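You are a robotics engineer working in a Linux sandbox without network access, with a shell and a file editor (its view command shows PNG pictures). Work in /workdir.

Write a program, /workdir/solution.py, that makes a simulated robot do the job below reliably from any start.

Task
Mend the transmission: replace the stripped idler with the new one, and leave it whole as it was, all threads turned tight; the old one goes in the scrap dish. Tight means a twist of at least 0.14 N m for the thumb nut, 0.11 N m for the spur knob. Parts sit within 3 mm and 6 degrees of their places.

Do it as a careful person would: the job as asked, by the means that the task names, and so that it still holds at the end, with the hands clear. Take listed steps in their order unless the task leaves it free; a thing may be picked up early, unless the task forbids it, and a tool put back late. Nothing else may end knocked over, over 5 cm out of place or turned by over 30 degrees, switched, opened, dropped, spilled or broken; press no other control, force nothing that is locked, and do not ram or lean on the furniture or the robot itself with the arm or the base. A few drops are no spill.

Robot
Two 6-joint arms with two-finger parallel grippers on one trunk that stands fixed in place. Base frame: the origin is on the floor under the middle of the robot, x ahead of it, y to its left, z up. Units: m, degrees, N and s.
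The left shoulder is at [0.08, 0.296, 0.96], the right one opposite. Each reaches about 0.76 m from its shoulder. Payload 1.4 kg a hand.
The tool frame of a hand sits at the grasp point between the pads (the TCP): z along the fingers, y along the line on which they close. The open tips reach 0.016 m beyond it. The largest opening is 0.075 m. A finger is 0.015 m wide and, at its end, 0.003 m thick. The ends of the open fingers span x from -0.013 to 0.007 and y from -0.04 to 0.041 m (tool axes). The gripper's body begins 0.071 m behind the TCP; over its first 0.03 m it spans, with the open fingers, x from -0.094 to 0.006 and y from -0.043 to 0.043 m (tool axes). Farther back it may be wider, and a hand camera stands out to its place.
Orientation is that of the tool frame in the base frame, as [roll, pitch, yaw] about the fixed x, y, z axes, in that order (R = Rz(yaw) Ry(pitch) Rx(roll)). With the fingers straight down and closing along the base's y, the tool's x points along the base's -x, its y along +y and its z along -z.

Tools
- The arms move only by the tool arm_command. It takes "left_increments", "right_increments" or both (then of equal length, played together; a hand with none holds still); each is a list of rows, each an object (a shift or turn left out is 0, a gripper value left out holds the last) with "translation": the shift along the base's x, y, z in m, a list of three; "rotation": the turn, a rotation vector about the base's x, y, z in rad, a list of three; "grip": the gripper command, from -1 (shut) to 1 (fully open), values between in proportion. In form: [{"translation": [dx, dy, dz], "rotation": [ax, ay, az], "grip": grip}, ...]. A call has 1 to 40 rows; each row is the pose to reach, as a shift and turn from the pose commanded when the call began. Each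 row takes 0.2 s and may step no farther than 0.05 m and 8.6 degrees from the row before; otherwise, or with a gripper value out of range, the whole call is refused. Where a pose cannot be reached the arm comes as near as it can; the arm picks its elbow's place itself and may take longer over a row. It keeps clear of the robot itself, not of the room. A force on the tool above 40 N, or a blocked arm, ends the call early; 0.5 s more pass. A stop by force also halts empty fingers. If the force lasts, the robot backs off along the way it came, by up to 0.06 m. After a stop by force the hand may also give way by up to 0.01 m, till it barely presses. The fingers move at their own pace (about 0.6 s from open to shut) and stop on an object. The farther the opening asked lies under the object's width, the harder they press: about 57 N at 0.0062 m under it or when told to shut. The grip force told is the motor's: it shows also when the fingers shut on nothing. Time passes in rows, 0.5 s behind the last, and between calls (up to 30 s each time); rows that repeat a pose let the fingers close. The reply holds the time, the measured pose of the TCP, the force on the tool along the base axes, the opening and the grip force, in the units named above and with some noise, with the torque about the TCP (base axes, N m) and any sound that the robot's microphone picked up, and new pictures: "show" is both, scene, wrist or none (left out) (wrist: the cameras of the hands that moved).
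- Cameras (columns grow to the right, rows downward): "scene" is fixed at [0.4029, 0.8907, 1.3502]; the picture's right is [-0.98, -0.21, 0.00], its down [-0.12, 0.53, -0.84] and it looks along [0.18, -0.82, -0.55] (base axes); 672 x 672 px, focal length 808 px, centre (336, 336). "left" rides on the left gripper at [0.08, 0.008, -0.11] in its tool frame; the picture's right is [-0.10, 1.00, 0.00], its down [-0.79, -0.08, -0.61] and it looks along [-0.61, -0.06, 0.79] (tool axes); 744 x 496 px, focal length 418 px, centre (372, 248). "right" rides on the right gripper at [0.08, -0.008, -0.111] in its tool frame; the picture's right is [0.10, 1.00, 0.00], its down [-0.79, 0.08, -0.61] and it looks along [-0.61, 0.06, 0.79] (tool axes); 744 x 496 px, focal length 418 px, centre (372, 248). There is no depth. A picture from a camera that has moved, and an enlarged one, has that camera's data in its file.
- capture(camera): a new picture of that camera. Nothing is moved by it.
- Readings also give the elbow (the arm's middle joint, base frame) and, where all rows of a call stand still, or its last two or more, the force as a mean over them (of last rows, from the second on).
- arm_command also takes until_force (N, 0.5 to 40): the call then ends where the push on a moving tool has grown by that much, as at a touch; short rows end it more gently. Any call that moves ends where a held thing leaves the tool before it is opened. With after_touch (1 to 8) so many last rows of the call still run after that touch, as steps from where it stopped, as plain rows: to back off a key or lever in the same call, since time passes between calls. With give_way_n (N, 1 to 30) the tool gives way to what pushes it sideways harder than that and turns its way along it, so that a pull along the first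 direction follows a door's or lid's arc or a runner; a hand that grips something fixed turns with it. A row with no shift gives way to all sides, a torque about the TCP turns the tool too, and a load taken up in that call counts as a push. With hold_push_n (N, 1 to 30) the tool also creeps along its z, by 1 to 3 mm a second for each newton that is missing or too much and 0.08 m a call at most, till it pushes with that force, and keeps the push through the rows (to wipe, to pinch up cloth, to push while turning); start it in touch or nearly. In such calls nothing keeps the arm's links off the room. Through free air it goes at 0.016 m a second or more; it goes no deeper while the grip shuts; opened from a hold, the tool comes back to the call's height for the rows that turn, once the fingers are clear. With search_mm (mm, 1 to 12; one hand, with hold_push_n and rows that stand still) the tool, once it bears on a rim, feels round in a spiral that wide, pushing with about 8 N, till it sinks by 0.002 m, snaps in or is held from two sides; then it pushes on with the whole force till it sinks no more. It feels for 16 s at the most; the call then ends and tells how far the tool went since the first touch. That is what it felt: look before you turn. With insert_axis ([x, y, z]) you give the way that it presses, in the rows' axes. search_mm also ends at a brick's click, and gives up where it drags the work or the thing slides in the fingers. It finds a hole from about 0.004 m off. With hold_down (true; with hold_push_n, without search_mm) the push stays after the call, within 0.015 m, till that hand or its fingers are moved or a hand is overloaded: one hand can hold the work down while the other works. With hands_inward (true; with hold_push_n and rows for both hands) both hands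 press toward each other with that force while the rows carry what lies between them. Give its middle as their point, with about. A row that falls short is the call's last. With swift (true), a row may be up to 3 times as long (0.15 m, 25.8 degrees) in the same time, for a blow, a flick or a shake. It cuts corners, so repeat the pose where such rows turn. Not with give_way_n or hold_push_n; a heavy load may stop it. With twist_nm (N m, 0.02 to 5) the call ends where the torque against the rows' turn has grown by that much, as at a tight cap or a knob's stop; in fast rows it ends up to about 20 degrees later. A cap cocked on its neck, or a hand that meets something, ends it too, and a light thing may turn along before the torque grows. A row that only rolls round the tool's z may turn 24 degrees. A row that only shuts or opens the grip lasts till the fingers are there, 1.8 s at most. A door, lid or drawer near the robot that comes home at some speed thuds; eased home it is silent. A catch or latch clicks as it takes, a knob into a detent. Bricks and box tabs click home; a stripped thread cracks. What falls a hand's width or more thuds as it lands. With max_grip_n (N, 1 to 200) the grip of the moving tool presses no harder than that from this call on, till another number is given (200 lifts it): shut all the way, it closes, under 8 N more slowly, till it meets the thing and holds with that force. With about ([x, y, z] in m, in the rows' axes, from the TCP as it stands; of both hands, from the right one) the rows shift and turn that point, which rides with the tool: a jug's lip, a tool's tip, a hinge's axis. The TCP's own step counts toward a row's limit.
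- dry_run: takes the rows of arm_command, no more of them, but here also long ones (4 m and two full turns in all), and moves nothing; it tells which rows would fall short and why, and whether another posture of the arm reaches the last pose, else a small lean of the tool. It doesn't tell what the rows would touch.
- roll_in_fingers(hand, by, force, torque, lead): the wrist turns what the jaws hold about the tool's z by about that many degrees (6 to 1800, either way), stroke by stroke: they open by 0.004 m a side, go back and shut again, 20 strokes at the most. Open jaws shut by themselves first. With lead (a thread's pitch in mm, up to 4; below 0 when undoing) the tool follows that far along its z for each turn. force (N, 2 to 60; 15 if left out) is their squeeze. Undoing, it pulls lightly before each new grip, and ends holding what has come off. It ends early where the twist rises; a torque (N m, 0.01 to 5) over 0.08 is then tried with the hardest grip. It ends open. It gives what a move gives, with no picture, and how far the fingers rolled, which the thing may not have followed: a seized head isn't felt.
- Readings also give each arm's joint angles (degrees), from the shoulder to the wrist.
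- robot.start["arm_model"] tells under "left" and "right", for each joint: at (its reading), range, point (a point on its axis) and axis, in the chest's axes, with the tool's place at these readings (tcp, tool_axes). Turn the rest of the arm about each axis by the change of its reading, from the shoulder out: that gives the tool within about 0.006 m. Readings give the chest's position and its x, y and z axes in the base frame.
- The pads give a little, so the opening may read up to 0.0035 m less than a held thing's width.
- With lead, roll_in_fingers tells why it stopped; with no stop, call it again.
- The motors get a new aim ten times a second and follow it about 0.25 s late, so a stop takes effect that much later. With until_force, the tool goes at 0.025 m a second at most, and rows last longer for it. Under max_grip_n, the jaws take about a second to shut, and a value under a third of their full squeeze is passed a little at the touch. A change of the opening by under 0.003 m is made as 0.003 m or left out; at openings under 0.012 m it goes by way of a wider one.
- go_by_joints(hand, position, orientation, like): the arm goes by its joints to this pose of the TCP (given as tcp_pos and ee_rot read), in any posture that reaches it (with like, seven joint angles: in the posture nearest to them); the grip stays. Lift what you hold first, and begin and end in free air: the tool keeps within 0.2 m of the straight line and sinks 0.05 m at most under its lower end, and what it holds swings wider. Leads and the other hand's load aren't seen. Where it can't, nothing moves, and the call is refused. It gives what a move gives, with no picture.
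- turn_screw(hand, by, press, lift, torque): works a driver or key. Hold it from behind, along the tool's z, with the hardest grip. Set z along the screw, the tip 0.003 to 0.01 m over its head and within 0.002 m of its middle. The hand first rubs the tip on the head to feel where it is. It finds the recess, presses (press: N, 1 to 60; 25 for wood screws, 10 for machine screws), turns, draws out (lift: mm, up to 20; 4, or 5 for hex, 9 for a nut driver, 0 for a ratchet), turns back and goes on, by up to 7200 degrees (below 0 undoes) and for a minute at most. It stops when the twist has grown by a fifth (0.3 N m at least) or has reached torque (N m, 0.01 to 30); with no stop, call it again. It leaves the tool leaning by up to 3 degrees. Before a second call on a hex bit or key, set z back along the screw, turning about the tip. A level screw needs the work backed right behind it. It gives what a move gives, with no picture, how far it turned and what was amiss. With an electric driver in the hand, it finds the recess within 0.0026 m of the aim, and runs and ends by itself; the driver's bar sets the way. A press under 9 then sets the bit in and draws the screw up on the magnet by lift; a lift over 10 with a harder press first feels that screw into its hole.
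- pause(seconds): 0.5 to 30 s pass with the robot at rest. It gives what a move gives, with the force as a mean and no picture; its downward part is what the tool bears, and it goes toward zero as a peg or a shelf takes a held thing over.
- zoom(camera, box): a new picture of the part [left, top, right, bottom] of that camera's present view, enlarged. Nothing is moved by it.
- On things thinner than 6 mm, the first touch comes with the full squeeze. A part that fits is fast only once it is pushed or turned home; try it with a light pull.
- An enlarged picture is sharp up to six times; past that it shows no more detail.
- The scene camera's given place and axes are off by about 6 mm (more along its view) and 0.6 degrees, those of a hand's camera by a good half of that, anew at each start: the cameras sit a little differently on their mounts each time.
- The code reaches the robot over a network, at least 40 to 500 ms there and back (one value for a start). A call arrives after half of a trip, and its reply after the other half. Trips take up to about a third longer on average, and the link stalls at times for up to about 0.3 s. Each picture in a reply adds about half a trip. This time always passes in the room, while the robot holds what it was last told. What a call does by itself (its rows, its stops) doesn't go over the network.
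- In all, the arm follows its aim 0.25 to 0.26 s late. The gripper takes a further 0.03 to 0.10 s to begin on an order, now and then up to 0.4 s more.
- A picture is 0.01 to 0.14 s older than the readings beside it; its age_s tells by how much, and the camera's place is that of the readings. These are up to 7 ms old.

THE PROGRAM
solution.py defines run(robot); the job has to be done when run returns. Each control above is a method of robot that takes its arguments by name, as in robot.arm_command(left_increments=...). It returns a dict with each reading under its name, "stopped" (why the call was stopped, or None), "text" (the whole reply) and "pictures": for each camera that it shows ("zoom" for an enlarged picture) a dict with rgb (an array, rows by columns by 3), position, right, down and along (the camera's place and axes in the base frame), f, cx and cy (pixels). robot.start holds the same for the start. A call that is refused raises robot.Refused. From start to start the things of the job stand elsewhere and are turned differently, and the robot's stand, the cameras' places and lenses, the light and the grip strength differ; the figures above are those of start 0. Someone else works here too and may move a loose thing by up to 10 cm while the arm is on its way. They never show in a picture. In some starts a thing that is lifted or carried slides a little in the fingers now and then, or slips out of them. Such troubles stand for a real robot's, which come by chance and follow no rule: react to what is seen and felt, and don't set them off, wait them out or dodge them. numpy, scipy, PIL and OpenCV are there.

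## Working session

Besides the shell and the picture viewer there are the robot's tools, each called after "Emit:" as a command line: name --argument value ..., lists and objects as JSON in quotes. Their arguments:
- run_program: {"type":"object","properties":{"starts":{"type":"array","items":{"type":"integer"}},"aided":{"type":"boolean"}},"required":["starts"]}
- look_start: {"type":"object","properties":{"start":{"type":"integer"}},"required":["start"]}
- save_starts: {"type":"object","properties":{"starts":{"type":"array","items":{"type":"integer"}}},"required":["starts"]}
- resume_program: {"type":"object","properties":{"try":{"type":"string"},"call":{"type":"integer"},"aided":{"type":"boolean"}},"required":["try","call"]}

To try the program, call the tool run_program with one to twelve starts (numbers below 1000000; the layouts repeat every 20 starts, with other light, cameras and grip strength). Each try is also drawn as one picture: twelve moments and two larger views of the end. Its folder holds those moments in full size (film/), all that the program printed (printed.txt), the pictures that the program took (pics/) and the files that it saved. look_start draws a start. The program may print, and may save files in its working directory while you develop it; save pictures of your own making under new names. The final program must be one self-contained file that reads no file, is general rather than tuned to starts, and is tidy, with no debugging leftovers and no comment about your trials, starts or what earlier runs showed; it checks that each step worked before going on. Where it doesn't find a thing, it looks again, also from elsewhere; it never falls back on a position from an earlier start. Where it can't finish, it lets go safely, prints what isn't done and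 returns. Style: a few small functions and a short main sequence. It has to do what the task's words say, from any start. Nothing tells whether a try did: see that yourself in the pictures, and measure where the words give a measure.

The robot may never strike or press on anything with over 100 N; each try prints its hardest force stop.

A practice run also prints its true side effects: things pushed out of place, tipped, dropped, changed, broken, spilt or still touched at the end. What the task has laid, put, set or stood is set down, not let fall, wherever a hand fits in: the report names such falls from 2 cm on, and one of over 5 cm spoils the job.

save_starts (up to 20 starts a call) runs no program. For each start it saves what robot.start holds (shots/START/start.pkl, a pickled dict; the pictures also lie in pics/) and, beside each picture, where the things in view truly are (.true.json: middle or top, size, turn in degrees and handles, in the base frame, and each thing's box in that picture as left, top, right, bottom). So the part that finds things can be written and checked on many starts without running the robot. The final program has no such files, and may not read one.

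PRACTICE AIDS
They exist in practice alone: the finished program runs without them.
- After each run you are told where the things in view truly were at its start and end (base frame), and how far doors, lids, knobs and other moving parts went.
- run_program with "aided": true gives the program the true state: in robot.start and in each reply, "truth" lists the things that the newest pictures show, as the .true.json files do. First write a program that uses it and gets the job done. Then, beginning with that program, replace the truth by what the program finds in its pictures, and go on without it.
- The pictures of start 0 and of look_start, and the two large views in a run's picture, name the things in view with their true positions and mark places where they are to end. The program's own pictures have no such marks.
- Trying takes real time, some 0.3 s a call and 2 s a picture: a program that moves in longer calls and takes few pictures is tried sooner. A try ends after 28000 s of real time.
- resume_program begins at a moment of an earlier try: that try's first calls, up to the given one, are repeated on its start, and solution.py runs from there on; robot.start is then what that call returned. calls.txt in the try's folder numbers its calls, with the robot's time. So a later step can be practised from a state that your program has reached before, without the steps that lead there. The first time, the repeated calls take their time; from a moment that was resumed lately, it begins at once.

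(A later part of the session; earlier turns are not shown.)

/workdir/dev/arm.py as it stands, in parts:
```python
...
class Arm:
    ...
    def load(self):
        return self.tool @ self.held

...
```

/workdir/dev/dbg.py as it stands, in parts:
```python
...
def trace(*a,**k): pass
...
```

```bash
cd /workdir; cat dev/vis.py dev/things.py
```

```text
"""Replaces the stripped idler of the transmission and puts the transmission together again.

Shapes are given in mm; all else is in m. Poses are 4 x 4 matrices in the gearbox's frame, whose origin lies on the
table under the middle of the cover, with y toward the shaft and z up.
"""
from itertools import islice, product

import cv2
import numpy as np
from scipy.spatial.transform import Rotation

MM = 1e-3
X, Y, Z = np.eye(3)
inv, norm = np.linalg.inv, np.linalg.norm


class Mishap(Exception):
    """A step went wrong in a way that another try may mend."""


# ---------------------------------------------------------------- poses

def pose(position=(0, 0, 0), rotation=np.eye(3)):
    matrix = np.eye(4)
    matrix[:3, :3], matrix[:3, 3] = rotation, position
    return matrix


def turn(vector):
    return Rotation.from_rotvec(vector).as_matrix()


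def turn_of(matrix):
    return Rotation.from_matrix(matrix[:3, :3]).as_rotvec()


def spin(degrees):
    return pose(rotation=turn(Z * np.radians(degrees)))


def spin_of(matrix):
    return np.degrees(np.arctan2(-matrix[0, 1], matrix[1, 1]))


def tilt_of(matrix):
    return np.degrees(np.arccos(np.clip(matrix[2, 2], -1, 1)))


def levelled(matrix, height=0.):
    return pose((*matrix[:2, 3], height)) @ spin(spin_of(matrix))


def apply(matrix, points):
    return np.asarray(points) @ matrix[:3, :3].T + matrix[:3, 3]


def shifted(matrix, by):
    return pose(by) @ matrix


def turned(matrix, about, degrees):
    return pose(about) @ spin(degrees) @ pose(-about) @ matrix


def gap(start, end):
    return np.r_[end[:3, 3] - start[:3, 3], turn_of(end @ inv(start))]


def moved(matrix, by):
    return pose(matrix[:3, 3] + by[:3], turn(by[3:]) @ matrix[:3, :3])


# ---------------------------------------------------------------- shapes

WOOD, GREY, BLACK, RED, BLUE, WHITE, HOLE, BRASS, SHINY = range(9)
# lightness, red against green, yellow against blue
COLOURS = np.array([(0, .2, .55), (0, 0, 0), (-1.2, 0, 0), (-.6, 1.6, .8), (-.8, -.7, -1.1),
                    (.2, 0, .05), (-1.8, 0, 0), (-.5, .3, .9), (np.nan,) * 3])


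class Prism:
    """An upright convex solid with the colours of its top and its sides. If not sharp, it only hides others."""

    def __init__(self, outline, low, high, top, side=None, sharp=True):
        self.outline, self.low, self.high = np.array(outline) * MM, low * MM, high * MM
        self.top, self.side, self.sharp = top, top if side is None else side, sharp
        self.sides = np.roll(self.outline, -1, 0) - self.outline
        outward = self.sides[:, ::-1] * (1, -1) / norm(self.sides, axis=1)[:, None]
        self.normals = np.vstack([Z, -Z, np.c_[outward, np.zeros(len(outward))]])
        self.offsets = np.r_[self.high, -self.low, (outward * self.outline).sum(1)]

    def placed(self, place):
        outline = apply(place, np.c_[self.outline, np.zeros(len(self.outline))])[:, :2]
        return Prism(outline / MM, (self.low + place[2, 3]) / MM, (self.high + place[2, 3]) / MM,
                     self.top, self.side, self.sharp)

    def corners(self):
        return np.vstack([np.c_[self.outline, np.full(len(self.outline), z)] for z in (self.low, self.high)])

    def covers(self, points, margin):
        """Whether any of the points lies in the solid, under it or within the margin of that."""
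        return np.delete(points @ self.normals.T - self.offsets < margin, 1, axis=1).all(1).any()

    def hit(self, eye, rays):
        """How far along each ray the solid is met, and the colour there."""
        rate = rays @ self.normals.T
        reach = (self.offsets - self.normals @ eye) / np.where(rate == 0, 1e-12, rate)
        entry = np.where(rate < 0, reach, -np.inf)
        near, far = entry.max(1), np.where(rate >= 0, reach, np.inf).min(1)
        return np.where((near < far) & (near > 0), near, np.inf), np.where(entry.argmax(1) == 0, self.top, self.side)

    def edges(self, eye, spacing):
        """Points on the rims and on the upright contours, with their directions."""
        lengths = norm(self.sides, axis=1)
        ends = np.cumsum(lengths)
        along = np.linspace(0, ends[-1], max(12, int(ends[-1] / spacing)), endpoint=False) + 1e-4
        i = np.searchsorted(ends, along)
        way = self.sides[i] / lengths[i, None]
        rim = self.outline[i] + way * (along - ends[i] + lengths[i])[:, None]
        levels = (self.high, self.low) if self.high - self.low > 0.5 * MM else (self.high,)
        rows = [np.c_[rim, np.full(len(rim), z), way, np.zeros(len(rim))] for z in levels]
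        facing = self.normals[2:] @ eye > self.offsets[2:]
        heights = np.arange(self.low + spacing / 2, self.high, spacing)
        rows += [[*corner, z, *Z] for corner in self.outline[facing != np.roll(facing, 1)] for z in heights]
        return np.vstack(rows)


SIGNS = ((1, 1), (-1, 1), (-1, -1), (1, -1))


def block(x, y, half_x, half_y, *rest, radius=0., **more):
    steps = np.linspace(0, 90, 5) if radius else [45]
    return Prism([(x + sx * (half_x - radius) + radius * np.cos(a), y + sy * (half_y - radius) + radius * np.sin(a))
                  for k, (sx, sy) in enumerate(SIGNS) for a in np.radians(np.add(steps, 90 * k))], *rest, **more)


def disc(x, y, radius, *rest, sides=32, **more):
    angles = np.linspace(0, 2 * np.pi, sides, endpoint=False)
    return Prism(np.c_[x + radius * np.cos(angles), y + radius * np.sin(angles)], *rest, **more)


def mark(x, y, radius, z, colour=SHINY, sides=40):
    return disc(x, y, radius, z, z + 0.02, colour, sides=sides)


def gear(teeth, height, colour):
    flank = np.array([(-1.3, 1.03, 0), (0, 0.76, 0), (1, 0.36, 0)]) + X * teeth / 2
    tooth = np.vstack([flank * (1, -1, 1), flank[::-1]])
    return [disc(0, 0, teeth / 2 - 1.2, 0, height, colour, SHINY, sharp=False),
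            *(Prism(apply(spin(360 * k / teeth), tooth)[:, :2], 0, height, colour, SHINY) for k in range(teeth))]


def cast(solids, eye, rays, ground):
    hits = [solid.hit(eye, rays) for solid in solids]
    depth, colour = np.array([h[0] for h in hits]), np.array([h[1] for h in hits])
    first = depth.argmin(0), np.arange(len(rays))
    return depth[first], np.where(np.isfinite(depth[first]), colour[first], ground)


# ---------------------------------------------------------------- pictures

class Picture:
    def __init__(self, shot):
        self.rgb, self.f = shot['rgb'], shot['f']
        self.centre = np.array([shot['cx'], shot['cy']]) - 0.5
        axes = np.c_[shot['right'], shot['down'], shot['along']]
        self.pose = pose(shot['position'], Rotation.from_matrix(axes).as_matrix())
        smooth = cv2.GaussianBlur(self.rgb.astype(np.float32), (0, 0), 0.8)
        r, g, b = np.moveaxis(smooth / (smooth.mean(2, keepdims=True) + 20), 2, 0)
        light = np.sqrt(smooth.mean(2) / np.percentile(smooth.mean(2), 70))
        self.features = np.dstack([2.5 * light, r - g, (r + g) / 2 - b]).astype(np.float32)
        self.free = np.ones(self.rgb.shape[:2], np.uint8)

    def project(self, points):
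        return self.f * points[..., :2] / np.maximum(points[..., 2:], 1e-3) + self.centre

    def rays(self, pixels):
        pixels = np.asarray(pixels, float)
        return np.concatenate([(pixels - self.centre) / self.f, np.ones_like(pixels[..., :1])], -1)

    def at_height(self, pixel, height):
        ray = self.pose[:3, :3] @ self.rays(pixel)
        return self.pose[:3, 3] + ray * (height - self.pose[2, 3]) / min(ray[2], -1e-3)

    def sample(self, image, pixels):
        pixels = pixels.astype(np.float32)
        return cv2.remap(image, pixels[..., 0], pixels[..., 1], cv2.INTER_LINEAR, borderMode=cv2.BORDER_REPLICATE)

    def shows(self, pixels, margin=3):
        inside = ((pixels > margin) & (pixels < np.array(self.free.shape[::-1]) - margin - 1)).all(-1)
        return inside & (self.sample(self.free, pixels.reshape(1, -1, 2))[0] > 0).reshape(inside.shape)

    def hide(self, points):
        """Masks the hull of points that are given in the camera's frame."""
        hull = cv2.convexHull(np.round(self.project(points).clip(-1e4, 1e4)).astype(np.int32))
        cv2.fillConvexPoly(self.free, hull, 0)
        cv2.polylines(self.free, [hull], True, 0, int(4 + self.f / 100))

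    def across(self, view, edges):
        """Where edge points appear, and the picture's direction across each."""
        at = self.project(apply(view, edges[:, :3]))
        way = self.project(apply(view, edges[:, :3] + 1e-4 * edges[:, 3:6])) - at
        return at, way[:, ::-1] * (1, -1) / (norm(way, axis=1)[:, None] + 1e-9)

    def colours(self):
        """The colour of each pixel, judged against the wood that fills most of the picture's upper half."""
        level = np.log(cv2.GaussianBlur(self.rgb.astype(np.float32), (0, 0), 1.) + 8)
        half = len(level) // 2
        r, g, b = np.moveaxis(level - np.median(level[:half][self.free[:half] > 0], axis=0), 2, 0)
        light, red, yellow = (r + g + b) / 3, r - g, (r + g) / 2 - b
        return np.select([red > 0.45, (yellow < -0.9) & (red < -0.4), (light < -0.3) & (yellow > 0.05), light < -0.65,
                          yellow < -0.22], [RED, BLUE, BRASS, BLACK, WHITE], WOOD)


def seen_edges(picture, view, solids, ground):
    """Model edges that should show: point, direction, and the change of colour across them, if the ground is known."""
    eye = inv(view)[:3, 3]
    spacing = np.clip(5 * norm(eye) / picture.f, 0.6 * MM, 3 * MM)
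    edges = np.vstack([solid.edges(eye, spacing) for solid in solids if solid.sharp])
    at, normal = picture.across(view, edges)
    keep = picture.shows(at)
    keep[keep] = cast(solids, eye, edges[keep, :3] - eye, ground)[0] > 0.997
    edges, at, normal = edges[keep], at[keep], normal[keep]
    before, after = (cast(solids, eye, picture.rays(at + s * normal) @ view[:3, :3], ground)[1] for s in (-1, 1))
    change = np.where(ground == SHINY, np.nan, COLOURS[after] - COLOURS[before])
    return np.c_[edges, change / (norm(change, axis=1)[:, None] + 1e-9)][change.any(1)]


def edge_strength(slopes, change):
    signed = (slopes * np.nan_to_num(change)).sum(-1)
    return np.where(np.isnan(change[..., 0]), norm(slopes, axis=-1), signed)


def match(picture, view, edges, reach):
    """For each edge point the offset in pixels of the likeliest edge in the picture, and its weight."""
    at, normal = picture.across(view, edges)
    steps = np.arange(-reach - 2, reach + 3)
    line, along = at[:, None] + steps[:, None] * normal[:, None], normal[:, None, ::-1] * (1, -1)
    profile = sum(picture.sample(picture.features, line + s * along) for s in (-1.5, 0, 1.5)) / 3
    strength = edge_strength(profile[:, 2:] - profile[:, :-2], edges[:, None, 6:])
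    left, mid, right = strength[:, :-2], strength[:, 1:-1], strength[:, 2:]
    merit = np.where((mid >= left) & (mid > right), mid, 0) * np.exp(-(steps[2:-2] / reach) ** 2)
    best = np.arange(len(edges)), merit.argmax(1)
    left, mid, right = left[best], mid[best], right[best]
    offset = steps[2:-2][best[1]] + np.clip((right - left) / (2 * (2 * mid - left - right) + 1e-9), -1, 1)
    return at, normal, offset, np.clip((mid - 0.03) / 0.08, 0, 1) * (merit[best] > 0) * picture.shows(at)


def best_shift(picture, view, edges, reach):
    """Turns the camera to the shift of the picture at which the model's edges match best; gives the score too."""
    if len(edges) < 20:
        return -1, view
    at, normal = picture.across(view, edges)
    step = max(1., reach / 16)
    smooth = cv2.GaussianBlur(picture.features, (0, 0), step)
    line = np.arange(-reach, reach + 1, step)
    shifts = np.stack(np.meshgrid(line, line), -1).reshape(-1, 2)
    pick = slice(None, None, 1 + len(at) // 300)
    before, after = (picture.sample(smooth, (at + s * step * normal)[pick, None] + shifts) for s in (-1, 1))
    score = np.tanh(edge_strength(after - before, edges[pick, None, 6:]) / 0.3).mean(0)
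    shift = shifts[(score - 0.03 * (norm(shifts, axis=1) / reach) ** 2).argmax()]
    old, new = picture.rays([at.mean(0), at.mean(0) + shift])
    return score.max(), pose(rotation=turn(np.cross(old, new) / norm(old) / norm(new))) @ view


def fit(picture, edges_from, guesses, pivot, spread, search):
    """The pose of a model in the camera's frame, and the share of its edges that were found.

    spread is how far a guess may be off (m, and rad about the pivot); search is the same in pixels.
    """
    starts = [(*best_shift(picture, guess, edges_from(guess), search), guess) for guess in guesses]
    _, view, guess = max(starts, key=lambda start: start[0])
    prior = np.diag(np.repeat(spread, 3) ** -2.)
    for reach in (10, 10, 7, 5, 4, 3, 3):
        if reach in (10, 4):
            edges = edges_from(view)
        if len(edges) < 20:
            return guess, 0.
        at, normal, offset, weight = match(picture, view, edges, reach)
        points, centre = apply(view, edges[:, :3]), apply(view, pivot)
        rate = np.c_[normal, -(normal * points[:, :2]).sum(1) / points[:, 2]] * (picture.f / points[:, 2:])
        rate = np.c_[rate, np.cross(points - centre, rate)]
        drift = np.r_[centre - apply(guess, pivot), turn_of(view @ inv(guess))]
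        step = np.zeros(6)
        for scale in (reach, reach / 2, reach / 3, reach / 4):
            trust = 0.1 * weight / (1 + ((offset - rate @ step) / scale) ** 2) ** 2
            step = np.linalg.solve(rate.T * trust @ rate + prior, rate.T @ (trust * offset) - prior @ drift)
        view = pose(centre + step[:3], turn(step[3:])) @ pose(-centre) @ view
    return view, np.mean((weight > 0.3) & (abs(offset - rate @ step) < 1.5))


def locate(picture, solids, guesses, spread, search, ground=WOOD):
    """Fits solids to the picture from guesses at their pose, which may be off sideways by search (m)."""
    pivot = Z * max(solid.high for solid in solids) * 0.7
    views = [inv(picture.pose) @ guess for guess in guesses]
    view, share = fit(picture, lambda view: seen_edges(picture, view, solids, ground), views, pivot, spread,
                      search * picture.f / norm(apply(views[0], pivot)))
    trace('locate', picture=picture, solids=solids, guesses=guesses, view=view, share=share, pivot=pivot, spread=spread, search=search, ground=ground)  # dev
    return picture.pose @ view, share


def blobs(picture, colour, height, radius, on_wood=True):
    """Points of the table above which a patch of about this colour and size shows."""
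    colours, seen, kernel = picture.colours(), picture.free > 0, np.ones((5, 5))
    mask = cv2.morphologyEx(((colours == colour) & seen).astype(np.uint8), cv2.MORPH_CLOSE, kernel)
    count, labels, stats, middles = cv2.connectedComponentsWithStats(mask)
    for label in range(1, count):
        point = picture.at_height(middles[label], height)
        depth = apply(inv(picture.pose), point)[2]
        if depth < 0.6 and 0.1 < stats[label, cv2.CC_STAT_AREA] * (depth / picture.f / radius) ** 2 / np.pi < 2.5:
            ring = (cv2.dilate((labels == label).astype(np.uint8), kernel, iterations=3) > mask) & seen
            if not on_wood or 2 * np.isin(colours[ring], (WOOD, BRASS)).sum() > ring.sum():
                yield point * (1, 1, 0)


# ---------------------------------------------------------------- the things

SHAFT = [disc(0, 30, radius, 24, top, SHINY, sides=12, sharp=False) for radius, top in ((7.5, 49), (5.5, 59), (3, 73))]
BASE = [block(0, -2, 45.7, 103.7, 0, 7.5, GREY, WOOD), block(0, -5, 39.5, 26.6, 9, 15.8, RED),
        block(0, -5, 27.2, 52.7, 9.3, 24.5, BLACK, radius=6.5), block(0, 0, 9.7, 79.6, 9.3, 24.5, BLACK),
        *(mark(35 * a, 93 * b - 2, 1.5, 10.8, HOLE, sides=12) for a, b in SIGNS),
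        *(disc(0, y, 3, 24, 56, SHINY, sides=12, sharp=False) for y in (70, -70)), *SHAFT,
        disc(0, -29, 23, 22, 32.2, BRASS, sides=16, sharp=False),
        disc(0, -29, 10, 32, 41.2, BRASS, sides=12, sharp=False)]
HEXAGON = [mark(0, 0, 9.4, 13.97), mark(0, 0, 6.08, 14, sides=6)]


class Thing:
    """A shape about the middle of its foot, and the pose in which it was last seen or left."""
    oblong, fitted, dropped, place = False, False, False, None

    def __init__(self, name):
        self.name, self.corners = name, np.vstack([solid.corners() for solid in self.solids])
        self.radius, self.height = norm(self.corners[:, :2], axis=1).max(), self.corners[:, 2].max()

    def placed(self):
        return [solid.placed(self.place) for solid in self.solids]


class Dish(Thing):
    colour, oblong, solids = RED, True, [block(0, 0, 45, 60, 0, 25, RED, radius=8)]


class Part(Thing):
    """A part of the transmission.

    detail: its shape from close by; likeness: the share of these edges that has to show;
    period: the turn after which it fits again; tilts: the slants at which it can lie after a fall;
    grasp: the pads' place above its foot; width, opening: of the jaws, shut on it and open about it;
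    post: the height at which its foot meets what it slides onto; rock: how far it is turned to and fro on the way;
    yaws: the hand's yaws that have room at its seat; twist: what it is tightened with (N m), if it has a thread.
    """
    likeness, teeth, period, twist, rock, yaws, tilts = 0.5, 0, 0, 0, 7, range(-90, 46, 15), (90,)

    def __init__(self, name, y, z, fitted=True, angle=0):
        super().__init__(name)
        self.seat = pose(np.array([0, y, z]) * MM) @ spin(angle)
        self.fitted, self.place = fitted, self.seat if fitted else None
        body = self.solids[0].corners()
        self.middle, self.girth = body.mean(0), np.ptp(body[:, 0])


class Knob(Part):
    colour, twist, post, grasp, width, opening = RED, 0.22, 73 * MM, 8 * MM * Z, 22.6 * MM, 37 * MM
    solids = [disc(0, 0, 11.6, 0, 12.3, RED), disc(0, 0, 8.4, 12.3, 14, RED), mark(0, 0, 2.7, -0.1, HOLE)]
    detail = [mark(0, 0, 11.3, 12.5), mark(0, 0, 8.4, 14)]


class Spur(Part):
    colour, teeth, post, grasp, width, opening = BLUE, 45, 59 * MM, 13 * MM * Z, 17.3 * MM, 32 * MM
    period, yaws, tilts = 60, (-60,), ()
    solids = [disc(0, 0, 22.5, 0, 6, BLUE), disc(0, 0, 10, 6, 14, BLUE)]
    detail = [*gear(45, 6, BLUE), disc(0, 0, 10, 6, 13.5, BLUE, sharp=False), HEXAGON[0]]


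class Nut(Part):
    colour, twist, post, grasp, width, opening = WHITE, 0.2, 56 * MM, 10.5 * MM * Z, 18.7 * MM, 33 * MM
    tilts = (90, 50)
    solids = [disc(0, 0, 9.4, 4.3, 14.9, WHITE, WOOD), disc(0, 0, 6.6, 0, 4.3, WOOD),
              *(mark(0, 0, 3.25, z, HOLE) for z in (-0.1, 15))]
    detail = [mark(0, 0, 9.25, 14.97), mark(0, 0, 3.25, 15)]


class Cover(Part):
    colour, post, grasp, width, opening = BLACK, 56 * MM, 13 * MM * Z, 54.6 * MM, 69 * MM
    oblong, period, rock, yaws, tilts = True, 360, 2, (-90,), ()
    solids = detail = [block(0, -5, 27.2, 52.7, 0.5, 20.1, BLACK, radius=6.5),
                       block(0, 63.6, 9.7, 16, 0.5, 21, BLACK), block(0, -68.6, 9.7, 11, 0.5, 21, BLACK)]
    inside = np.array([(x, y, 20) for x in (-20, 20) for y in range(-45, 36, 4)]) * MM
    ears = np.array([(x, y, 21) for x in (-5, 0, 5) for y in (52, 56, 60, 64, -61, -64)]) * MM


class Idler(Part):
    teeth, post, grasp, width, opening = 28, 39 * MM, 17.5 * MM * Z, 14 * MM, 22 * MM
    period, rock, yaws, tilts = 360 / 28, 4, (-87,), (90, 125)

    def __init__(self, name, colour, fitted, likeness):
        self.colour, self.likeness = colour, likeness
        self.solids = [disc(0, 0, 14.2, 0, 10, colour), disc(0, 0, 7.5, 10, 18.9, colour),
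                       *(mark(0, 0, 3.1, z, HOLE) for z in (-0.1, 19))]
        self.detail = [*gear(28, 10, colour), disc(0, 0, 7.5, 10, 18.4, colour, sharp=False),
                       mark(0, 0, 5.54, 18.97), mark(0, 0, 3.1, 19)]
        super().__init__(name, 7, 22.2, fitted, self.period / 2)


def make_parts():
    return [Knob('spur knob', 30, 63), Spur('spur gear', 30, 49), Nut('left thumb nut', 70, 46),
            Nut('right thumb nut', -70, 46), Cover('cover', 0, 25),
            Idler('stripped idler', BRASS, True, 0.35), Idler('new idler', WHITE, False, 0.5)]
```

```bash
cd /workdir; cat dev/trace.py dev/x18.py dev/u5.py; ls runs | tail -30
```

```text
# ---- development aids
import pickle, base64, zlib, time
np.set_printoptions(precision=1,suppress=True,linewidth=200)
TR=[]; NCALL=[0]; STEP=[0]; SPY=[None]; RESUME=None
def trace(kind,**k):
    if k['ground']==SHINY and TR and TR[-1]['call']==NCALL[0]:
        if k['share']>TR[-1]['share']: TR[-1].update(view=k['view'],share=k['share'])
        return
    p=k.pop('picture'); k['png']=cv2.imencode('.png',p.rgb[...,::-1])[1]; k['free']=cv2.imencode('.png',p.free)[1]; k['cam']=(p.f,p.centre,p.pose)
    k['solids']=[dict(s.__dict__) for s in k['solids']]
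    k['kind']=kind;k['call']=NCALL[0];k['step']=STEP[0];TR.append(k)
    g=min(k['guesses'],key=lambda g:norm(turn_of(p.pose@k['view']@inv(g)))); c=k['pivot']
    print(f"[{NCALL[0]}] #{len(TR)-1} n{len(k['solids'])} f{p.f:.0f} share {k['share']:.2f} d",(apply(p.pose@k['view'],c)-apply(g,c))*1e3,np.degrees(turn_of(p.pose@k['view']@inv(g))))
class Spy:
    def __init__(s,r): s.r=r; s.start=r.start; s.Refused=r.Refused; s.log=[]; s.truth={}; s.marks=[]; s.see(r.start)
    def see(s,o):
        if o.get('truth'): s.last=o['truth']
        for t in o.get('truth') or []:
            if 'cover' in t['name'] and 'origin' not in s.truth: s.truth['origin']=np.array([*t['centre'][:2],0.74])
    def __getattr__(s,n):
        f=getattr(s.r,n)
        def g(**k):
            o=f(**k); NCALL[0]+=1; s.see(o)
            s.log.append((NCALL[0],n,k,{a:b for a,b in o.items() if a not in('pictures',)}))
            if o.get('stopped'): print(f'[{NCALL[0]}] STOPPED',o['stopped'])
            for l in o['text'].split('\n'):
                if n not in ('zoom','capture','dry_run') and not l.startswith(('t:','left_','right_','left joints','right joints','chest','stop')): print(f'[{NCALL[0]}] text:',l[:300])
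            return o
        return g
def say(*a,arm=None):
    a=[round(float(x),1) if isinstance(x,(float,np.floating)) else x for x in a]
    if arm is not None:
        r=arm.reply; c=gap(arm.aim,arm.tool); s=arm.side
        a+=[f'| {s[0]} t{r["t"]:.0f} pads',apply(arm.tool,GRASP)*1e3,'lag',c[:3]*1e3,f'{np.degrees(c[5]):.1f} F',np.array(r[s+'_wrist_force']),f'Tz {arm.twist:.2f} w {arm.width*1e3:.1f} sq {r[s+"_grasp_force"]}']
    print(f'[{NCALL[0]}]',*a)
def err(_,thing,place=None):
    s=SPY[0]; place=thing.place if place is None else place
    if 'origin' not in s.truth: return ''
    key={'new idler':'idler','cover':'transmission cover'}.get(thing.name,'thumb nut' if 'nut' in thing.name else thing.name)
    c=apply(place,thing.height/2*Z)
    ts=sorted([t for t in s.last if t['name']==key],key=lambda t:norm(t['centre']-s.truth['origin']-c))
    if not ts: return 'no truth'
    return f"err {(c-(ts[0]['centre']-s.truth['origin']))*1e3} yaw {ts[0]['yaw']} tilt {ts[0]['tilt']}"
def truths(*names):
    s=SPY[0]
    if 'origin' in s.truth: print('   truth',*[f"{t['name']} {(t['centre']-s.truth['origin'])*1e3} {t['yaw']} {t['tilt']};" for t in s.last if 'centre' in t and any(n in t['name'] for n in names)])
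def checkpoint(bench,name):
    s=SPY[0]; things=[*bench.parts,bench.dish]
    arms=[{**{k:v for k,v in vars(a).items() if k not in('robot','part','reply')},'part':a.part and things.index(a.part),'reply':{k:v for k,v in a.reply.items() if k not in('pictures','arm_model')}} for a in bench.arms]
    state=dict(arms=arms,things=[{k:v for k,v in vars(t).items() if k in('fitted','place','seat','dropped')} for t in things],bare=bench.bare,active=bench.arms.index(bench.active),step=STEP[0],call=NCALL[0],truth=s.truth)
    s.marks.append((name,NCALL[0],STEP[0],pickle.dumps(state))); print(f'[{NCALL[0]}] == {name}')
def skip(bench,k):
    if RESUME and k<RESUME['step']: return True
    STEP[0]=k; checkpoint(bench,f'step {k}'); return False
_run,_Bench=run,Bench
def Bench(robot):
    if not RESUME: return _Bench(robot)
    b=_Bench.__new__(_Bench); b.parts,b.dish=make_parts(),Dish('scrap dish'); things=[*b.parts,b.dish]
    for t,d in zip(things,RESUME['things']): vars(t).update(d)
    b.arms=[]
    for d in RESUME['arms']:
        a=Arm.__new__(Arm); vars(a).update(d); a.robot=robot; a.part=None if d['part'] is None else things[d['part']]; b.arms.append(a)
    b.left,b.right=b.arms; b.bare=RESUME['bare']; b.active=b.arms[RESUME['active']]; NCALL[0]=RESUME['call']; robot.truth=RESUME['truth']; robot.last=[]
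    return b
def run(robot):
    s=SPY[0]=Spy(robot)
    import sys,io,traceback
    out=sys.stdout; sys.stdout=io.StringIO()
    try: _run(s)
    except Exception: traceback.print_exc(file=sys.stdout); print('FAILED at step',STEP[0])
    finally:
        txt=sys.stdout.getvalue(); sys.stdout=out; open('log.txt','w').write(txt)
        pickle.dump((TR,s.log,s.marks),open('trace.pkl','wb'))
        print('\n'.join(l.split('|')[0][:100] for l in txt.split('\n') if any(w in l for w in ('MISHAP','FAILED','Error','text:')))[-700:])

def sight(bench, arm, _sight=sight):
    n = arm.lessons
    picture = _sight(bench, arm)
    if arm.part and arm.part.oblong and norm(arm.load[:2, 3]) < 0.09:
        if n == arm.lessons:
            p = arm.look()
            for solid in arm.part.solids:
                hide(p, apply(arm.load, [corner + side for corner in solid.corners() for side in AROUND * 2.5 * MM]))
            seen, share = locate(p, bench.gearbox(), [np.eye(4)], (4 * MM, 0.015), 8 * MM)
            say('partial', round(share * 100), len(seen_edges(p, inv(p.pose), bench.gearbox(), WOOD)), apply(seen, arm.load[:3, 3]) * 1e3 - arm.load[:3, 3] * 1e3)
        say('load', arm.load[:3, 3] * 1e3, err(arm, arm.part, arm.load))
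    return picture
RNG = np.random.default_rng(1)
def again(bench, part):
    if part.fitted: lay_aside(bench, part)
    scan_at(bench, bench.left, (RNG.uniform(-0.1, 0.05), RNG.uniform(0.1, 0.25), 0), 0.33)
def plan(bench, _plan=plan):
    p = _plan(bench); cover = bench.parts[4]
    return p[:9] + [('again', again, cover), p[11]] * 5
import pickle,json,glob,sys,numpy as np
from scipy.spatial.transform import Rotation as R
def P(p,r): m=np.eye(4); m[:3,:3]=r; m[:3,3]=p; return m
for d in sys.argv[1:]:
    TR,log,marks=pickle.load(open(d+'/trace.pkl','rb'))
    fs=[f for f in sorted(glob.glob(d+'/pics/*.json'),key=lambda f:int(f.split('/')[-1].split('_')[0])) if not f.split('/')[-1].startswith('000') and 'true' not in f]
    looks=[]; last=None
    for n,name,k,o in log:
        if 'left_tcp_pos' in o: last=o
        if name in('capture','zoom'): looks.append((n,k['camera'],last))
    assert len(fs)==len(looks),(len(fs),len(looks))
    M={'left':[],'right':[]}
    for f,(n,c,o) in zip(fs,looks):
        if c=='scene' or o is None: continue
        j=json.load(open(f)); cam=P(j['position'],R.from_matrix(np.c_[j['right'],j['down'],j['along']]).as_matrix())
        M[c].append((n,np.linalg.inv(P(o[c+'_tcp_pos'],R.from_euler('xyz',o[c+'_ee_rot'],degrees=True).as_matrix()))@cam))
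    out=[]
    for c in M:
        pts=np.array([(m@[0,0,0.16,1])[:3] for n,m in M[c]]); e=np.linalg.norm(pts-np.median(pts,0),axis=1)*1e3
        out.append(f'{c} n{len(e)} med {np.median(e):.2f} >0.7:{(e>0.7).sum()} >1.5:{(e>1.5).sum()} >3:{(e>3).sum()} max {e.max():.1f}')
    print(d,*out)
053_start64
053_start67
053_start72
053_start73
053_start74
054_start136
054_start137
054_start138
054_start139
054_start140
054_start141
054_start142
054_start143
054_start144
054_start145
054_start146
054_start147
055_start139
055_start140
055_start141
055_start142
055_start143
055_start145
056_start145
057_start139
057_start140
057_start141
057_start142
057_start143
057_start145
```

```bash
cd /workdir; python3 dev/u5.py runs/057_* runs/054_start14[0-3]; grep -h -E "partial|load" runs/057_start140/log.txt | head -60
```

```text
runs/057_start139 left n98 med 0.45 >0.7:23 >1.5:1 >3:0 max 1.7 right n7 med 0.30 >0.7:0 >1.5:0 >3:0 max 0.4
runs/057_start140 left n142 med 0.65 >0.7:62 >1.5:29 >3:14 max 9.3 right n45 med 0.28 >0.7:7 >1.5:2 >3:1 max 7.3
runs/057_start141 left n95 med 0.39 >0.7:22 >1.5:3 >3:0 max 2.1 right n7 med 0.30 >0.7:0 >1.5:0 >3:0 max 0.4
runs/057_start142 left n91 med 0.50 >0.7:20 >1.5:3 >3:0 max 1.8 right n8 med 0.30 >0.7:0 >1.5:0 >3:0 max 0.6
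runs/057_start143 left n106 med 0.44 >0.7:28 >1.5:0 >3:0 max 1.4 right n6 med 0.19 >0.7:0 >1.5:0 >3:0 max 0.4
runs/057_start145 left n104 med 0.56 >0.7:39 >1.5:3 >3:0 max 1.6 right n7 med 0.34 >0.7:1 >1.5:0 >3:0 max 0.7
[552] load [-65.2   6.9  82.1] err [ 1.7 -3.1 -2.4] yaw -89.0 tilt 1
[555] partial 100 49 [-5.5  0.  -6.8]
[555] load [-3.4 -1.4 81. ] err [-2.2 -0.4 -7.5] yaw -90.0 tilt 1
[559] partial 100 64 [ 1.4 -0.6 -2.8]
[559] load [-0.9 -0.5 66.9] err [ 2.  -0.6 -2.6] yaw -90.0 tilt 0
[606] load [-66.1   7.2  83.5] err [ 1.9 -2.9 -2. ] yaw -90.0 tilt 1
[609] partial 25 47 [-6.5  0.3  4.1]
[609] load [-3.8  0.6 80.3] err [ -8.6  -0.5 -14.2] yaw -90.0 tilt 2
[613] partial 100 53 [ 1.6  0.  -2.9]
[613] load [ 0.5  0.4 68. ] err [ 2.3 -1.7 -3.5] yaw -90.0 tilt 1
[664] load [-69.5   2.   84.6] err [ 1.4 -3.1  4.1] yaw -90.0 tilt 0
[667] partial 64 44 [-6.2  0.  -2.7]
[667] load [-3.5 -0.  80.1] err [-3.4 -2.1 -0.4] yaw -90.0 tilt 1
[671] partial 100 48 [ 2.   0.  -1.3]
[671] load [-1.2  1.5 64.9] err [ 1.8 -1.5 -1.6] yaw -90.0 tilt 1
[717] partial 94 154 [ 9.5 -3.5  7. ]
[717] load [-73.4   1.9  78.6] err [ 8.7 -4.2  5.1] yaw -90.0 tilt 2
[720] partial 6 48 [ 0.4  0.2 -0.1]
[720] load [-7.2  0.4 78.8] err [-15.9  -0.7 -15.7] yaw -90.0 tilt 1
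[724] partial 98 44 [ 1.8  0.  -1.6]
[724] load [ 0.   0.6 69.7] err [ 2.1 -1.5 -1.8] yaw -90.0 tilt 1
[774] load [-68.7   3.3  85.7] err [ 1.3 -1.8 -1.8] yaw -89.0 tilt 1
[777] partial 100 44 [-5.3  0.  -6.2]
[777] load [-2.  -0.8 85.9] err [-3.   1.2 -7.6] yaw -90.0 tilt 1
[781] partial 100 66 [ 1.8  1.3 -2.5]
[781] load [-1.8 -0.1 62. ] err [ 2.1  0.8 -2.5] yaw -90.0 tilt 0Traceback (most recent call last):
  File "/workdir/dev/u5.py", line 5, in <module>
    TR,log,marks=pickle.load(open(d+'/trace.pkl','rb'))
                             ~~~~^^^^^^^^^^^^^^^^^^^^^
FileNotFoundError: [Errno 2] No such file or directory: 'runs/054_start140/trace.pkl'
```

```bash
cd /workdir; grep -n -B22 -A8 "STOPPED" runs/057_start143/log.txt | cut -c1-220
```

```text
124-[326] down right thumb nut [-147.6   51.3    0.8] [14.4 10.6  6.2  1.4  0.3  0.2  0.1] | l t756 pads [-145.8   51.4   13.2] lag [2.3 1.3 3.1] -0.0 F [-0.2 -1.1  2.3] Tz 0.05 w 18.9 sq 49.4
125-[328] == step 8
126-[328] take hold cover 20 [-90]
127-[330] #31 n22 f418 share 0.96 d [-0.7 -3.1 -1.9] [-0.1  1.  -0.1]
128-   truth transmission cover [ 1.  1. 35.] -90.0 0;
129-[331] #32 n3 f462 share 0.81 d [-0.1 -0.1 -0. ] [0.2 0.  0. ]
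130-[331] height cover 0.1 [-0.1 -0.1 -0. ]
131-[336] grip cover | l t770 pads [-0.5  0.4 38.9] lag [0.8 0.8 3.6] 0.1 F [-2.7  0.2  1.5] Tz 0.05 w 54.4 sq 49.8
132-[337] == holding cover
133-[339] #33 n3 f418 share 0.99 d [-0.2 -0.1 -1.9] [ 0.  -0.1 -0. ]
134-[339] in hand cover [-0.2 -0.1 -1.9  0.  -0.1 -0. ] err [-0.9  4.6  2. ] yaw 14.0 tilt 1
135-[340] #34 n19 f418 share 0.99 d [-0.5  5.5 -0.5] [ 0.1 -0.2  0.2]
136-[340] park cover [-105.  215.    0.] 15.0 112.3
137-[348] down cover [-103.4  214.7    2. ] [13.7 10.2  5.2  2.9  2.5  2.   1.5] | l t788 pads [-103.5  214.8   17.8] lag [ 1.6 -0.2  3.2] -0.3 F [-0.7 -0.2  3.8] Tz 0.04 w 54.4 sq 49.0
138-[350] == step 9
139-[352] #35 n19 f418 share 0.98 d [-2.   1.   0.8] [-0.   0.1  0.1]
140-[352] == step 10
141-[352] pick cover left 20 14.7
142-[354] #36 n3 f424 share 1.00 d [ 1.8 -1.   1. ] [ 0.1  0.5 -0.2]
143-[354] seen cover [ 1.6 -0.9  1.   0.1  0.5 -0.2] err [ 1.4 -3.2  1.5] yaw 15.0 tilt 0
144-[358] grip cover | l t801 pads [-101.6  213.6   14.4] lag [-0.   0.9  1. ] -0.0 F [-0.5 -0.1  1.2] Tz 0.01 w 54.4 sq 49.5
145-[359] == holding cover
146:[360] STOPPED stopped in row 5 (left hand): the held thing left the tool; the commanded pose is now the measured one
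147-Trouble: the left arm stopped in row 5 (left hand): the held thing left the tool; the commanded pose is now the measured one
148-[360] MISHAP the left arm stopped in row 5 (left hand): the held thing left the tool; the commanded pose is now the measured one | l t805 pads [-97.4 184.6 103.8] lag [0. 0. 0.] -0.0 F [2.3 1.1 1.3] Tz 0.02 w 0.0 sq 
149-   truth top gear [ 0. 30. 40.] -90.0 0; output gear [  0. -29.  31.] -90.0 0; idler [-173.  100.    9.] -113.0 0; transmission cover [-107.  220.   10.] 15.0 0; spur gear [-104.   -8.    7.] -47.0 0; thumb nut [-86.
150-[365] == recovered
151-[367] #37 n19 f418 share 0.97 d [-0.3 -0.6  1.2] [ 0.2 -0.2  0. ]
152-[368] #38 n3 f418 share 0.71 d [ -2.6   1.1 -18.5] [ 1.6 -0.1  2.9]
153-[369] #39 n3 f418 share 0.57 d [ -9.   28.6 -27.8] [ 3.8 -2.5  2.2]
154-[370] #40 n3 f418 share 0.48 d [-26.6 -27.1  -9.4] [ 5.9 11.7  6.7]
--
168-[388] load [ 0.9 -1.1 84.7] err [ 2.8 -1.2 -3.8] yaw -90.0 tilt 1
169-[389] #45 n3 f418 share 0.78 d [-0.   0.2  0.2] [ 0.5 -0.8  0.1]
170-[389] in hand cover [ 0.2  0.4  0.2  0.5 -0.8  0.1] err [ 2.8 -0.9 -3.6] yaw -90.0 tilt 1
171-[392] #46 n19 f418 share 0.97 d [ 1.5  0.1 -3. ] [-0.1 -0.1  0.1]
172-[392] partial 97 69 [ 1.5  0.2 -3. ]
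173-[392] load [-1.2  0.4 64.4] err [ 1.7 -0.7 -3.1] yaw -90.0 tilt 1
174-[395] == over cover
175-[396]   feel 0 0 [ 0.5 -0.8 55.9] [ 0.5 -0.8 55.9] 30.9 | l t887 pads [ 0.5 -1.2 68.3] lag [-0.8 -0.9  0.6] -0.1 F [-4.4  0.4 -0.3] Tz -0.07 w 54.4 sq 49.7
176-[397]   feel 1 0 [-0.2  0.1 51.5] [-0.2  0.1 51.5] 26.5 | l t889 pads [-0.1 -0.3 64. ] lag [-1.1 -0.4  0.6] -0.3 F [-3.3  0.2  0.4] Tz -0.03 w 54.4 sq 49.5
177-[398]   feel 2 0 [ 1.2 -0.1 47.2] [ 1.2 -0.1 47.2] 22.2 | l t890 pads [ 1.2 -0.5 59.7] lag [ 0.1 -0.5  0.7] -0.2 F [ 0.5 -0.1 -0.8] Tz 0.04 w 54.4 sq 49.6
178-[399]   feel 3 0 [ 0.2 -0.8 41.5] [ 0.2 -0.8 41.5] 16.5 | l t892 pads [ 0.1 -1.2 53.9] lag [-0.3 -1.2 -0.8] -0.2 F [-7.4  0.3 -1. ] Tz 0.00 w 54.4 sq 50.0
179-[400]   feel 4 0 [ 1.6 -0.3 38.9] [ 1.6 -0.3 38.9] 13.9 | l t893 pads [ 1.5 -0.7 51.4] lag [ 1.2 -1.2  2.4] -0.2 F [ 3.2 -0.7  1.6] Tz -0.01 w 54.4 sq 50.2
180-[401]   feel 5 0 [ 1.9 -0.5 38.6] [ 1.9 -0.5 38.6] 13.6 | l t894 pads [ 1.9 -0.9 51.1] lag [ 2.4 -1.6  4.7] -0.3 F [ 5.1 -0.8  1.8] Tz 0.02 w 54.4 sq 49.3
181-[402]   feel 6 1 [ 0.8  0.9 37.5] [ 0.8  0.9 37.5] 12.5 | l t896 pads [ 0.8  0.4 50. ] lag [ 2.5 -0.6 -0.1] -0.5 F [4.4 0.3 7.2] Tz 0.03 w 54.4 sq 49.8
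182-[403]   feel 7 1 [ 0.8 -0.5 38. ] [ 0.8 -0.5 38. ] 13.0 | l t897 pads [ 0.7 -1.  50.4] lag [ 2.8 -1.5  1.4] -0.6 F [ 4.2 -1.5  5.6] Tz -0.06 w 54.4 sq 50.0
183-[404]   feel 8 2 [ 0.5  0.  37.4] [ 0.5  0.  37.4] 12.4 | l t899 pads [ 0.4 -0.5 49.8] lag [ 3.1 -1.5  0.4] -0.8 F [ 0.4 -1.7  5.9] Tz 0.01 w 54.4 sq 49.9
184-[405]   feel 9 3 [-0.1  0.8 37.3] [-0.1  0.8 37.3] 12.3 | l t900 pads [-0.1  0.3 49.8] lag [ 3.  -1.   0.9] -0.5 F [-6.9  0.3  5.1] Tz -0.10 w 54.4 sq 50.2
185-[406]   feel 10 4 [ 0.5  0.7 37.9] [ 0.5  0.7 37.9] 12.9 | l t902 pads [ 0.5  0.3 50.4] lag [ 3.5 -0.1  1.6] -0.7 F [ 3.  -1.7  5.6] Tz -0.04 w 54.4 sq 50.1
186-[407]   feel 11 5 [ 0.6  0.4 37.9] [ 0.6  0.4 37.9] 12.9 | l t903 pads [ 0.6 -0.  50.3] lag [3.9 0.5 1. ] -0.5 F [ 1.2 -0.5  5.5] Tz -0.08 w 54.4 sq 50.2
187-[408]   feel 12 6 [ 1.   0.5 38.1] [ 1.   0.5 38.1] 13.1 | l t904 pads [ 1.   0.1 50.5] lag [4.3 0.4 1.2] -0.6 F [ 7.  -1.3  4.4] Tz -0.07 w 54.4 sq 49.8
188-[409]   feel 13 7 [ 1.   0.2 38. ] [ 1.   0.2 38. ] 13.0 | l t906 pads [ 1.  -0.3 50.4] lag [ 4.6 -0.1  0.9] -0.5 F [2.  0.6 5.2] Tz -0.04 w 54.4 sq 49.5
189-[410]   feel 14 8 [-0.7  0.6 25.8] [-0.7  0.6 25.8] 0.8 | l t907 pads [-0.6  0.2 38.3] lag [  4.3   0.6 -11.2] -0.3 F [ 7.8 -1.8 -0.2] Tz 0.02 w 54.4 sq 49.8
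190:[411] STOPPED stopped in row 2 (left hand): the force on the tool passed its limit at 40 N (the readings are from after the stop); the commanded pose is now the measured one
191-Trouble: the left arm stopped in row 2 (left hand): the force on the tool passed its limit at 40 N (the readings are from after the stop); the commanded pose is now the measured one
192-[411] MISHAP the left arm stopped in row 2 (left hand): the force on the tool passed its limit at 40 N (the readings are from after the stop); the commanded pose is now the measured one | l t909 pads [ 0.9 -1.8 33.9]
193-   truth top gear [ 0. 30. 40.] -90.0 0; output gear [  0. -29.  31.] -90.0 0; idler [-173.  100.    9.] -113.0 0; transmission cover [ 0.  1. 36.] -90.0 0; spur gear [-104.   -8.    7.] -47.0 0; thumb nut [-86.  96.
194-[415] == recovered
195-[415] == holding cover
196-[417] #47 n19 f418 share 0.88 d [ 1.1 -2.2 -1.2] [-0.  -0.1  0. ]
197-[417] load [-72.3   4.1  84.3] err [ 0.8 -1.  -0.2] yaw -90.0 tilt 1
198-[420] #48 n19 f418 share 0.90 d [ 1.4  2.6 -1.3] [0.1 0.1 0.1]
```

```bash
cd /workdir; cat > dev/u6.py <<'E'
import pickle,sys,numpy as np
np.set_printoptions(precision=1,suppress=True,linewidth=200)
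TR,log,marks=pickle.load(open(sys.argv[1]+'/trace.pkl','rb'))
a,b=map(int,sys.argv[2:4])
for n,name,k,o in log:
    if a<=n<=b:
        print(n,name,{x:y for x,y in k.items() if 'incr' not in x})
        for s in ('left','right'):
            for r in k.get(s+'_increments',[]): print('    ',s,np.array(r['translation'])*1e3,np.degrees(r['rotation']),r.get('grip'))
        if 'left_tcp_pos' in o: print('  ->',np.array(o['left_tcp_pos'])*1e3,o['left_ee_rot'],o['left_wrist_force'],o['left_ft_torque'],o['left_grip_width'],o['left_joint angles'])
E
python3 dev/u6.py runs/057_start143 406 413
```

```text
406 arm_command {}
     left [-0.1 -1.  -0.2] [0.  0.1 1.9] None
     left [ 0.4 -0.7  0.1] [-0.2  0.1 -2.1] None
     left [ 0.2 -0.8 -0. ] [-0.1  0.1 -0.1] None
  -> [508.  208.9 801.6] [-176.4, 19.8, 93.4] [3.0, -1.7, 5.6] [0.28, -0.05, -0.04] 0.0544 [9.4, 50.6, 0.0, 71.9, 56.7, 70.0, -77.6]
407 arm_command {}
     left [-0.4 -1.   0.5] [0.2 0.1 2.1] None
     left [ 0.  -0.7  0.7] [-0.1  0.1 -1.9] None
     left [-0.2 -0.9  0.6] [0.  0.1 0.1] None
  -> [508.1 208.6 801.6] [-176.3, 19.8, 93.8] [1.2, -0.5, 5.5] [0.34, -0.03, -0.08] 0.0544 [9.4, 50.7, 0.0, 71.7, 56.8, 69.9, -77.3]
408 arm_command {}
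     left [-0.2  0.  -0.1] [0.1 0.  1.9] None
     left [0.3 0.4 0.1] [-0.1  0.1 -2.1] None
     left [0.  0.2 0. ] [-0.   0.1 -0.1] None
  -> [508.5 208.7 801.8] [-176.3, 19.8, 93.5] [7.0, -1.3, 4.4] [0.19, 0.06, -0.07] 0.0544 [9.4, 50.8, 0.0, 71.5, 57.0, 69.9, -77.7]
409 arm_command {}
     left [-0.5 -0.1  0.1] [0.1 0.  2.1] None
     left [0.  0.3 0.3] [-0.1  0.1 -2. ] None
     left [-0.2  0.1  0.2] [0.  0.1 0. ] None
  -> [508.5 208.4 801.7] [-176.2, 19.7, 93.7] [2.0, 0.6, 5.2] [0.11, 0.01, -0.04] 0.0544 [9.5, 50.8, 0.0, 71.5, 57.0, 69.9, -77.4]
410 arm_command {}
     left [-1.5 -0.4 -0.2] [ 0.1 -0.   2. ] None
     left [-1.   0.   0.1] [-0.2  0.  -2.1] None
     left [-1.3 -0.2 -0.1] [-0.  -0.  -0.1] None
  -> [507.2 208.8 789.6] [-175.8, 19.8, 94.0] [7.8, -1.8, -0.2] [0.02, 0.06, 0.02] 0.0544 [9.4, 51.8, 0.0, 72.5, 55.2, 69.8, -77.2]
411 arm_command {}
     left [ -0.7  -0.6 -12.2] [ 0.2 -0.3  1.9] None
     left [ -0.3  -0.3 -12. ] [-0.1 -0.2 -2.2] None
     left [ -0.5  -0.4 -12.1] [ 0.  -0.2 -0.1] None
  -> [508.6 206.8 785.1] [-176.7, 19.9, 93.9] [0.5, 0.3, -0.8] [0.0, -0.02, -0.04] 0.0544 [9.6, 51.8, 0.0, 73.6, 53.2, 69.9, -76.8]
412 capture {'camera': 'left'}
413 capture {'camera': 'scene'}
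```

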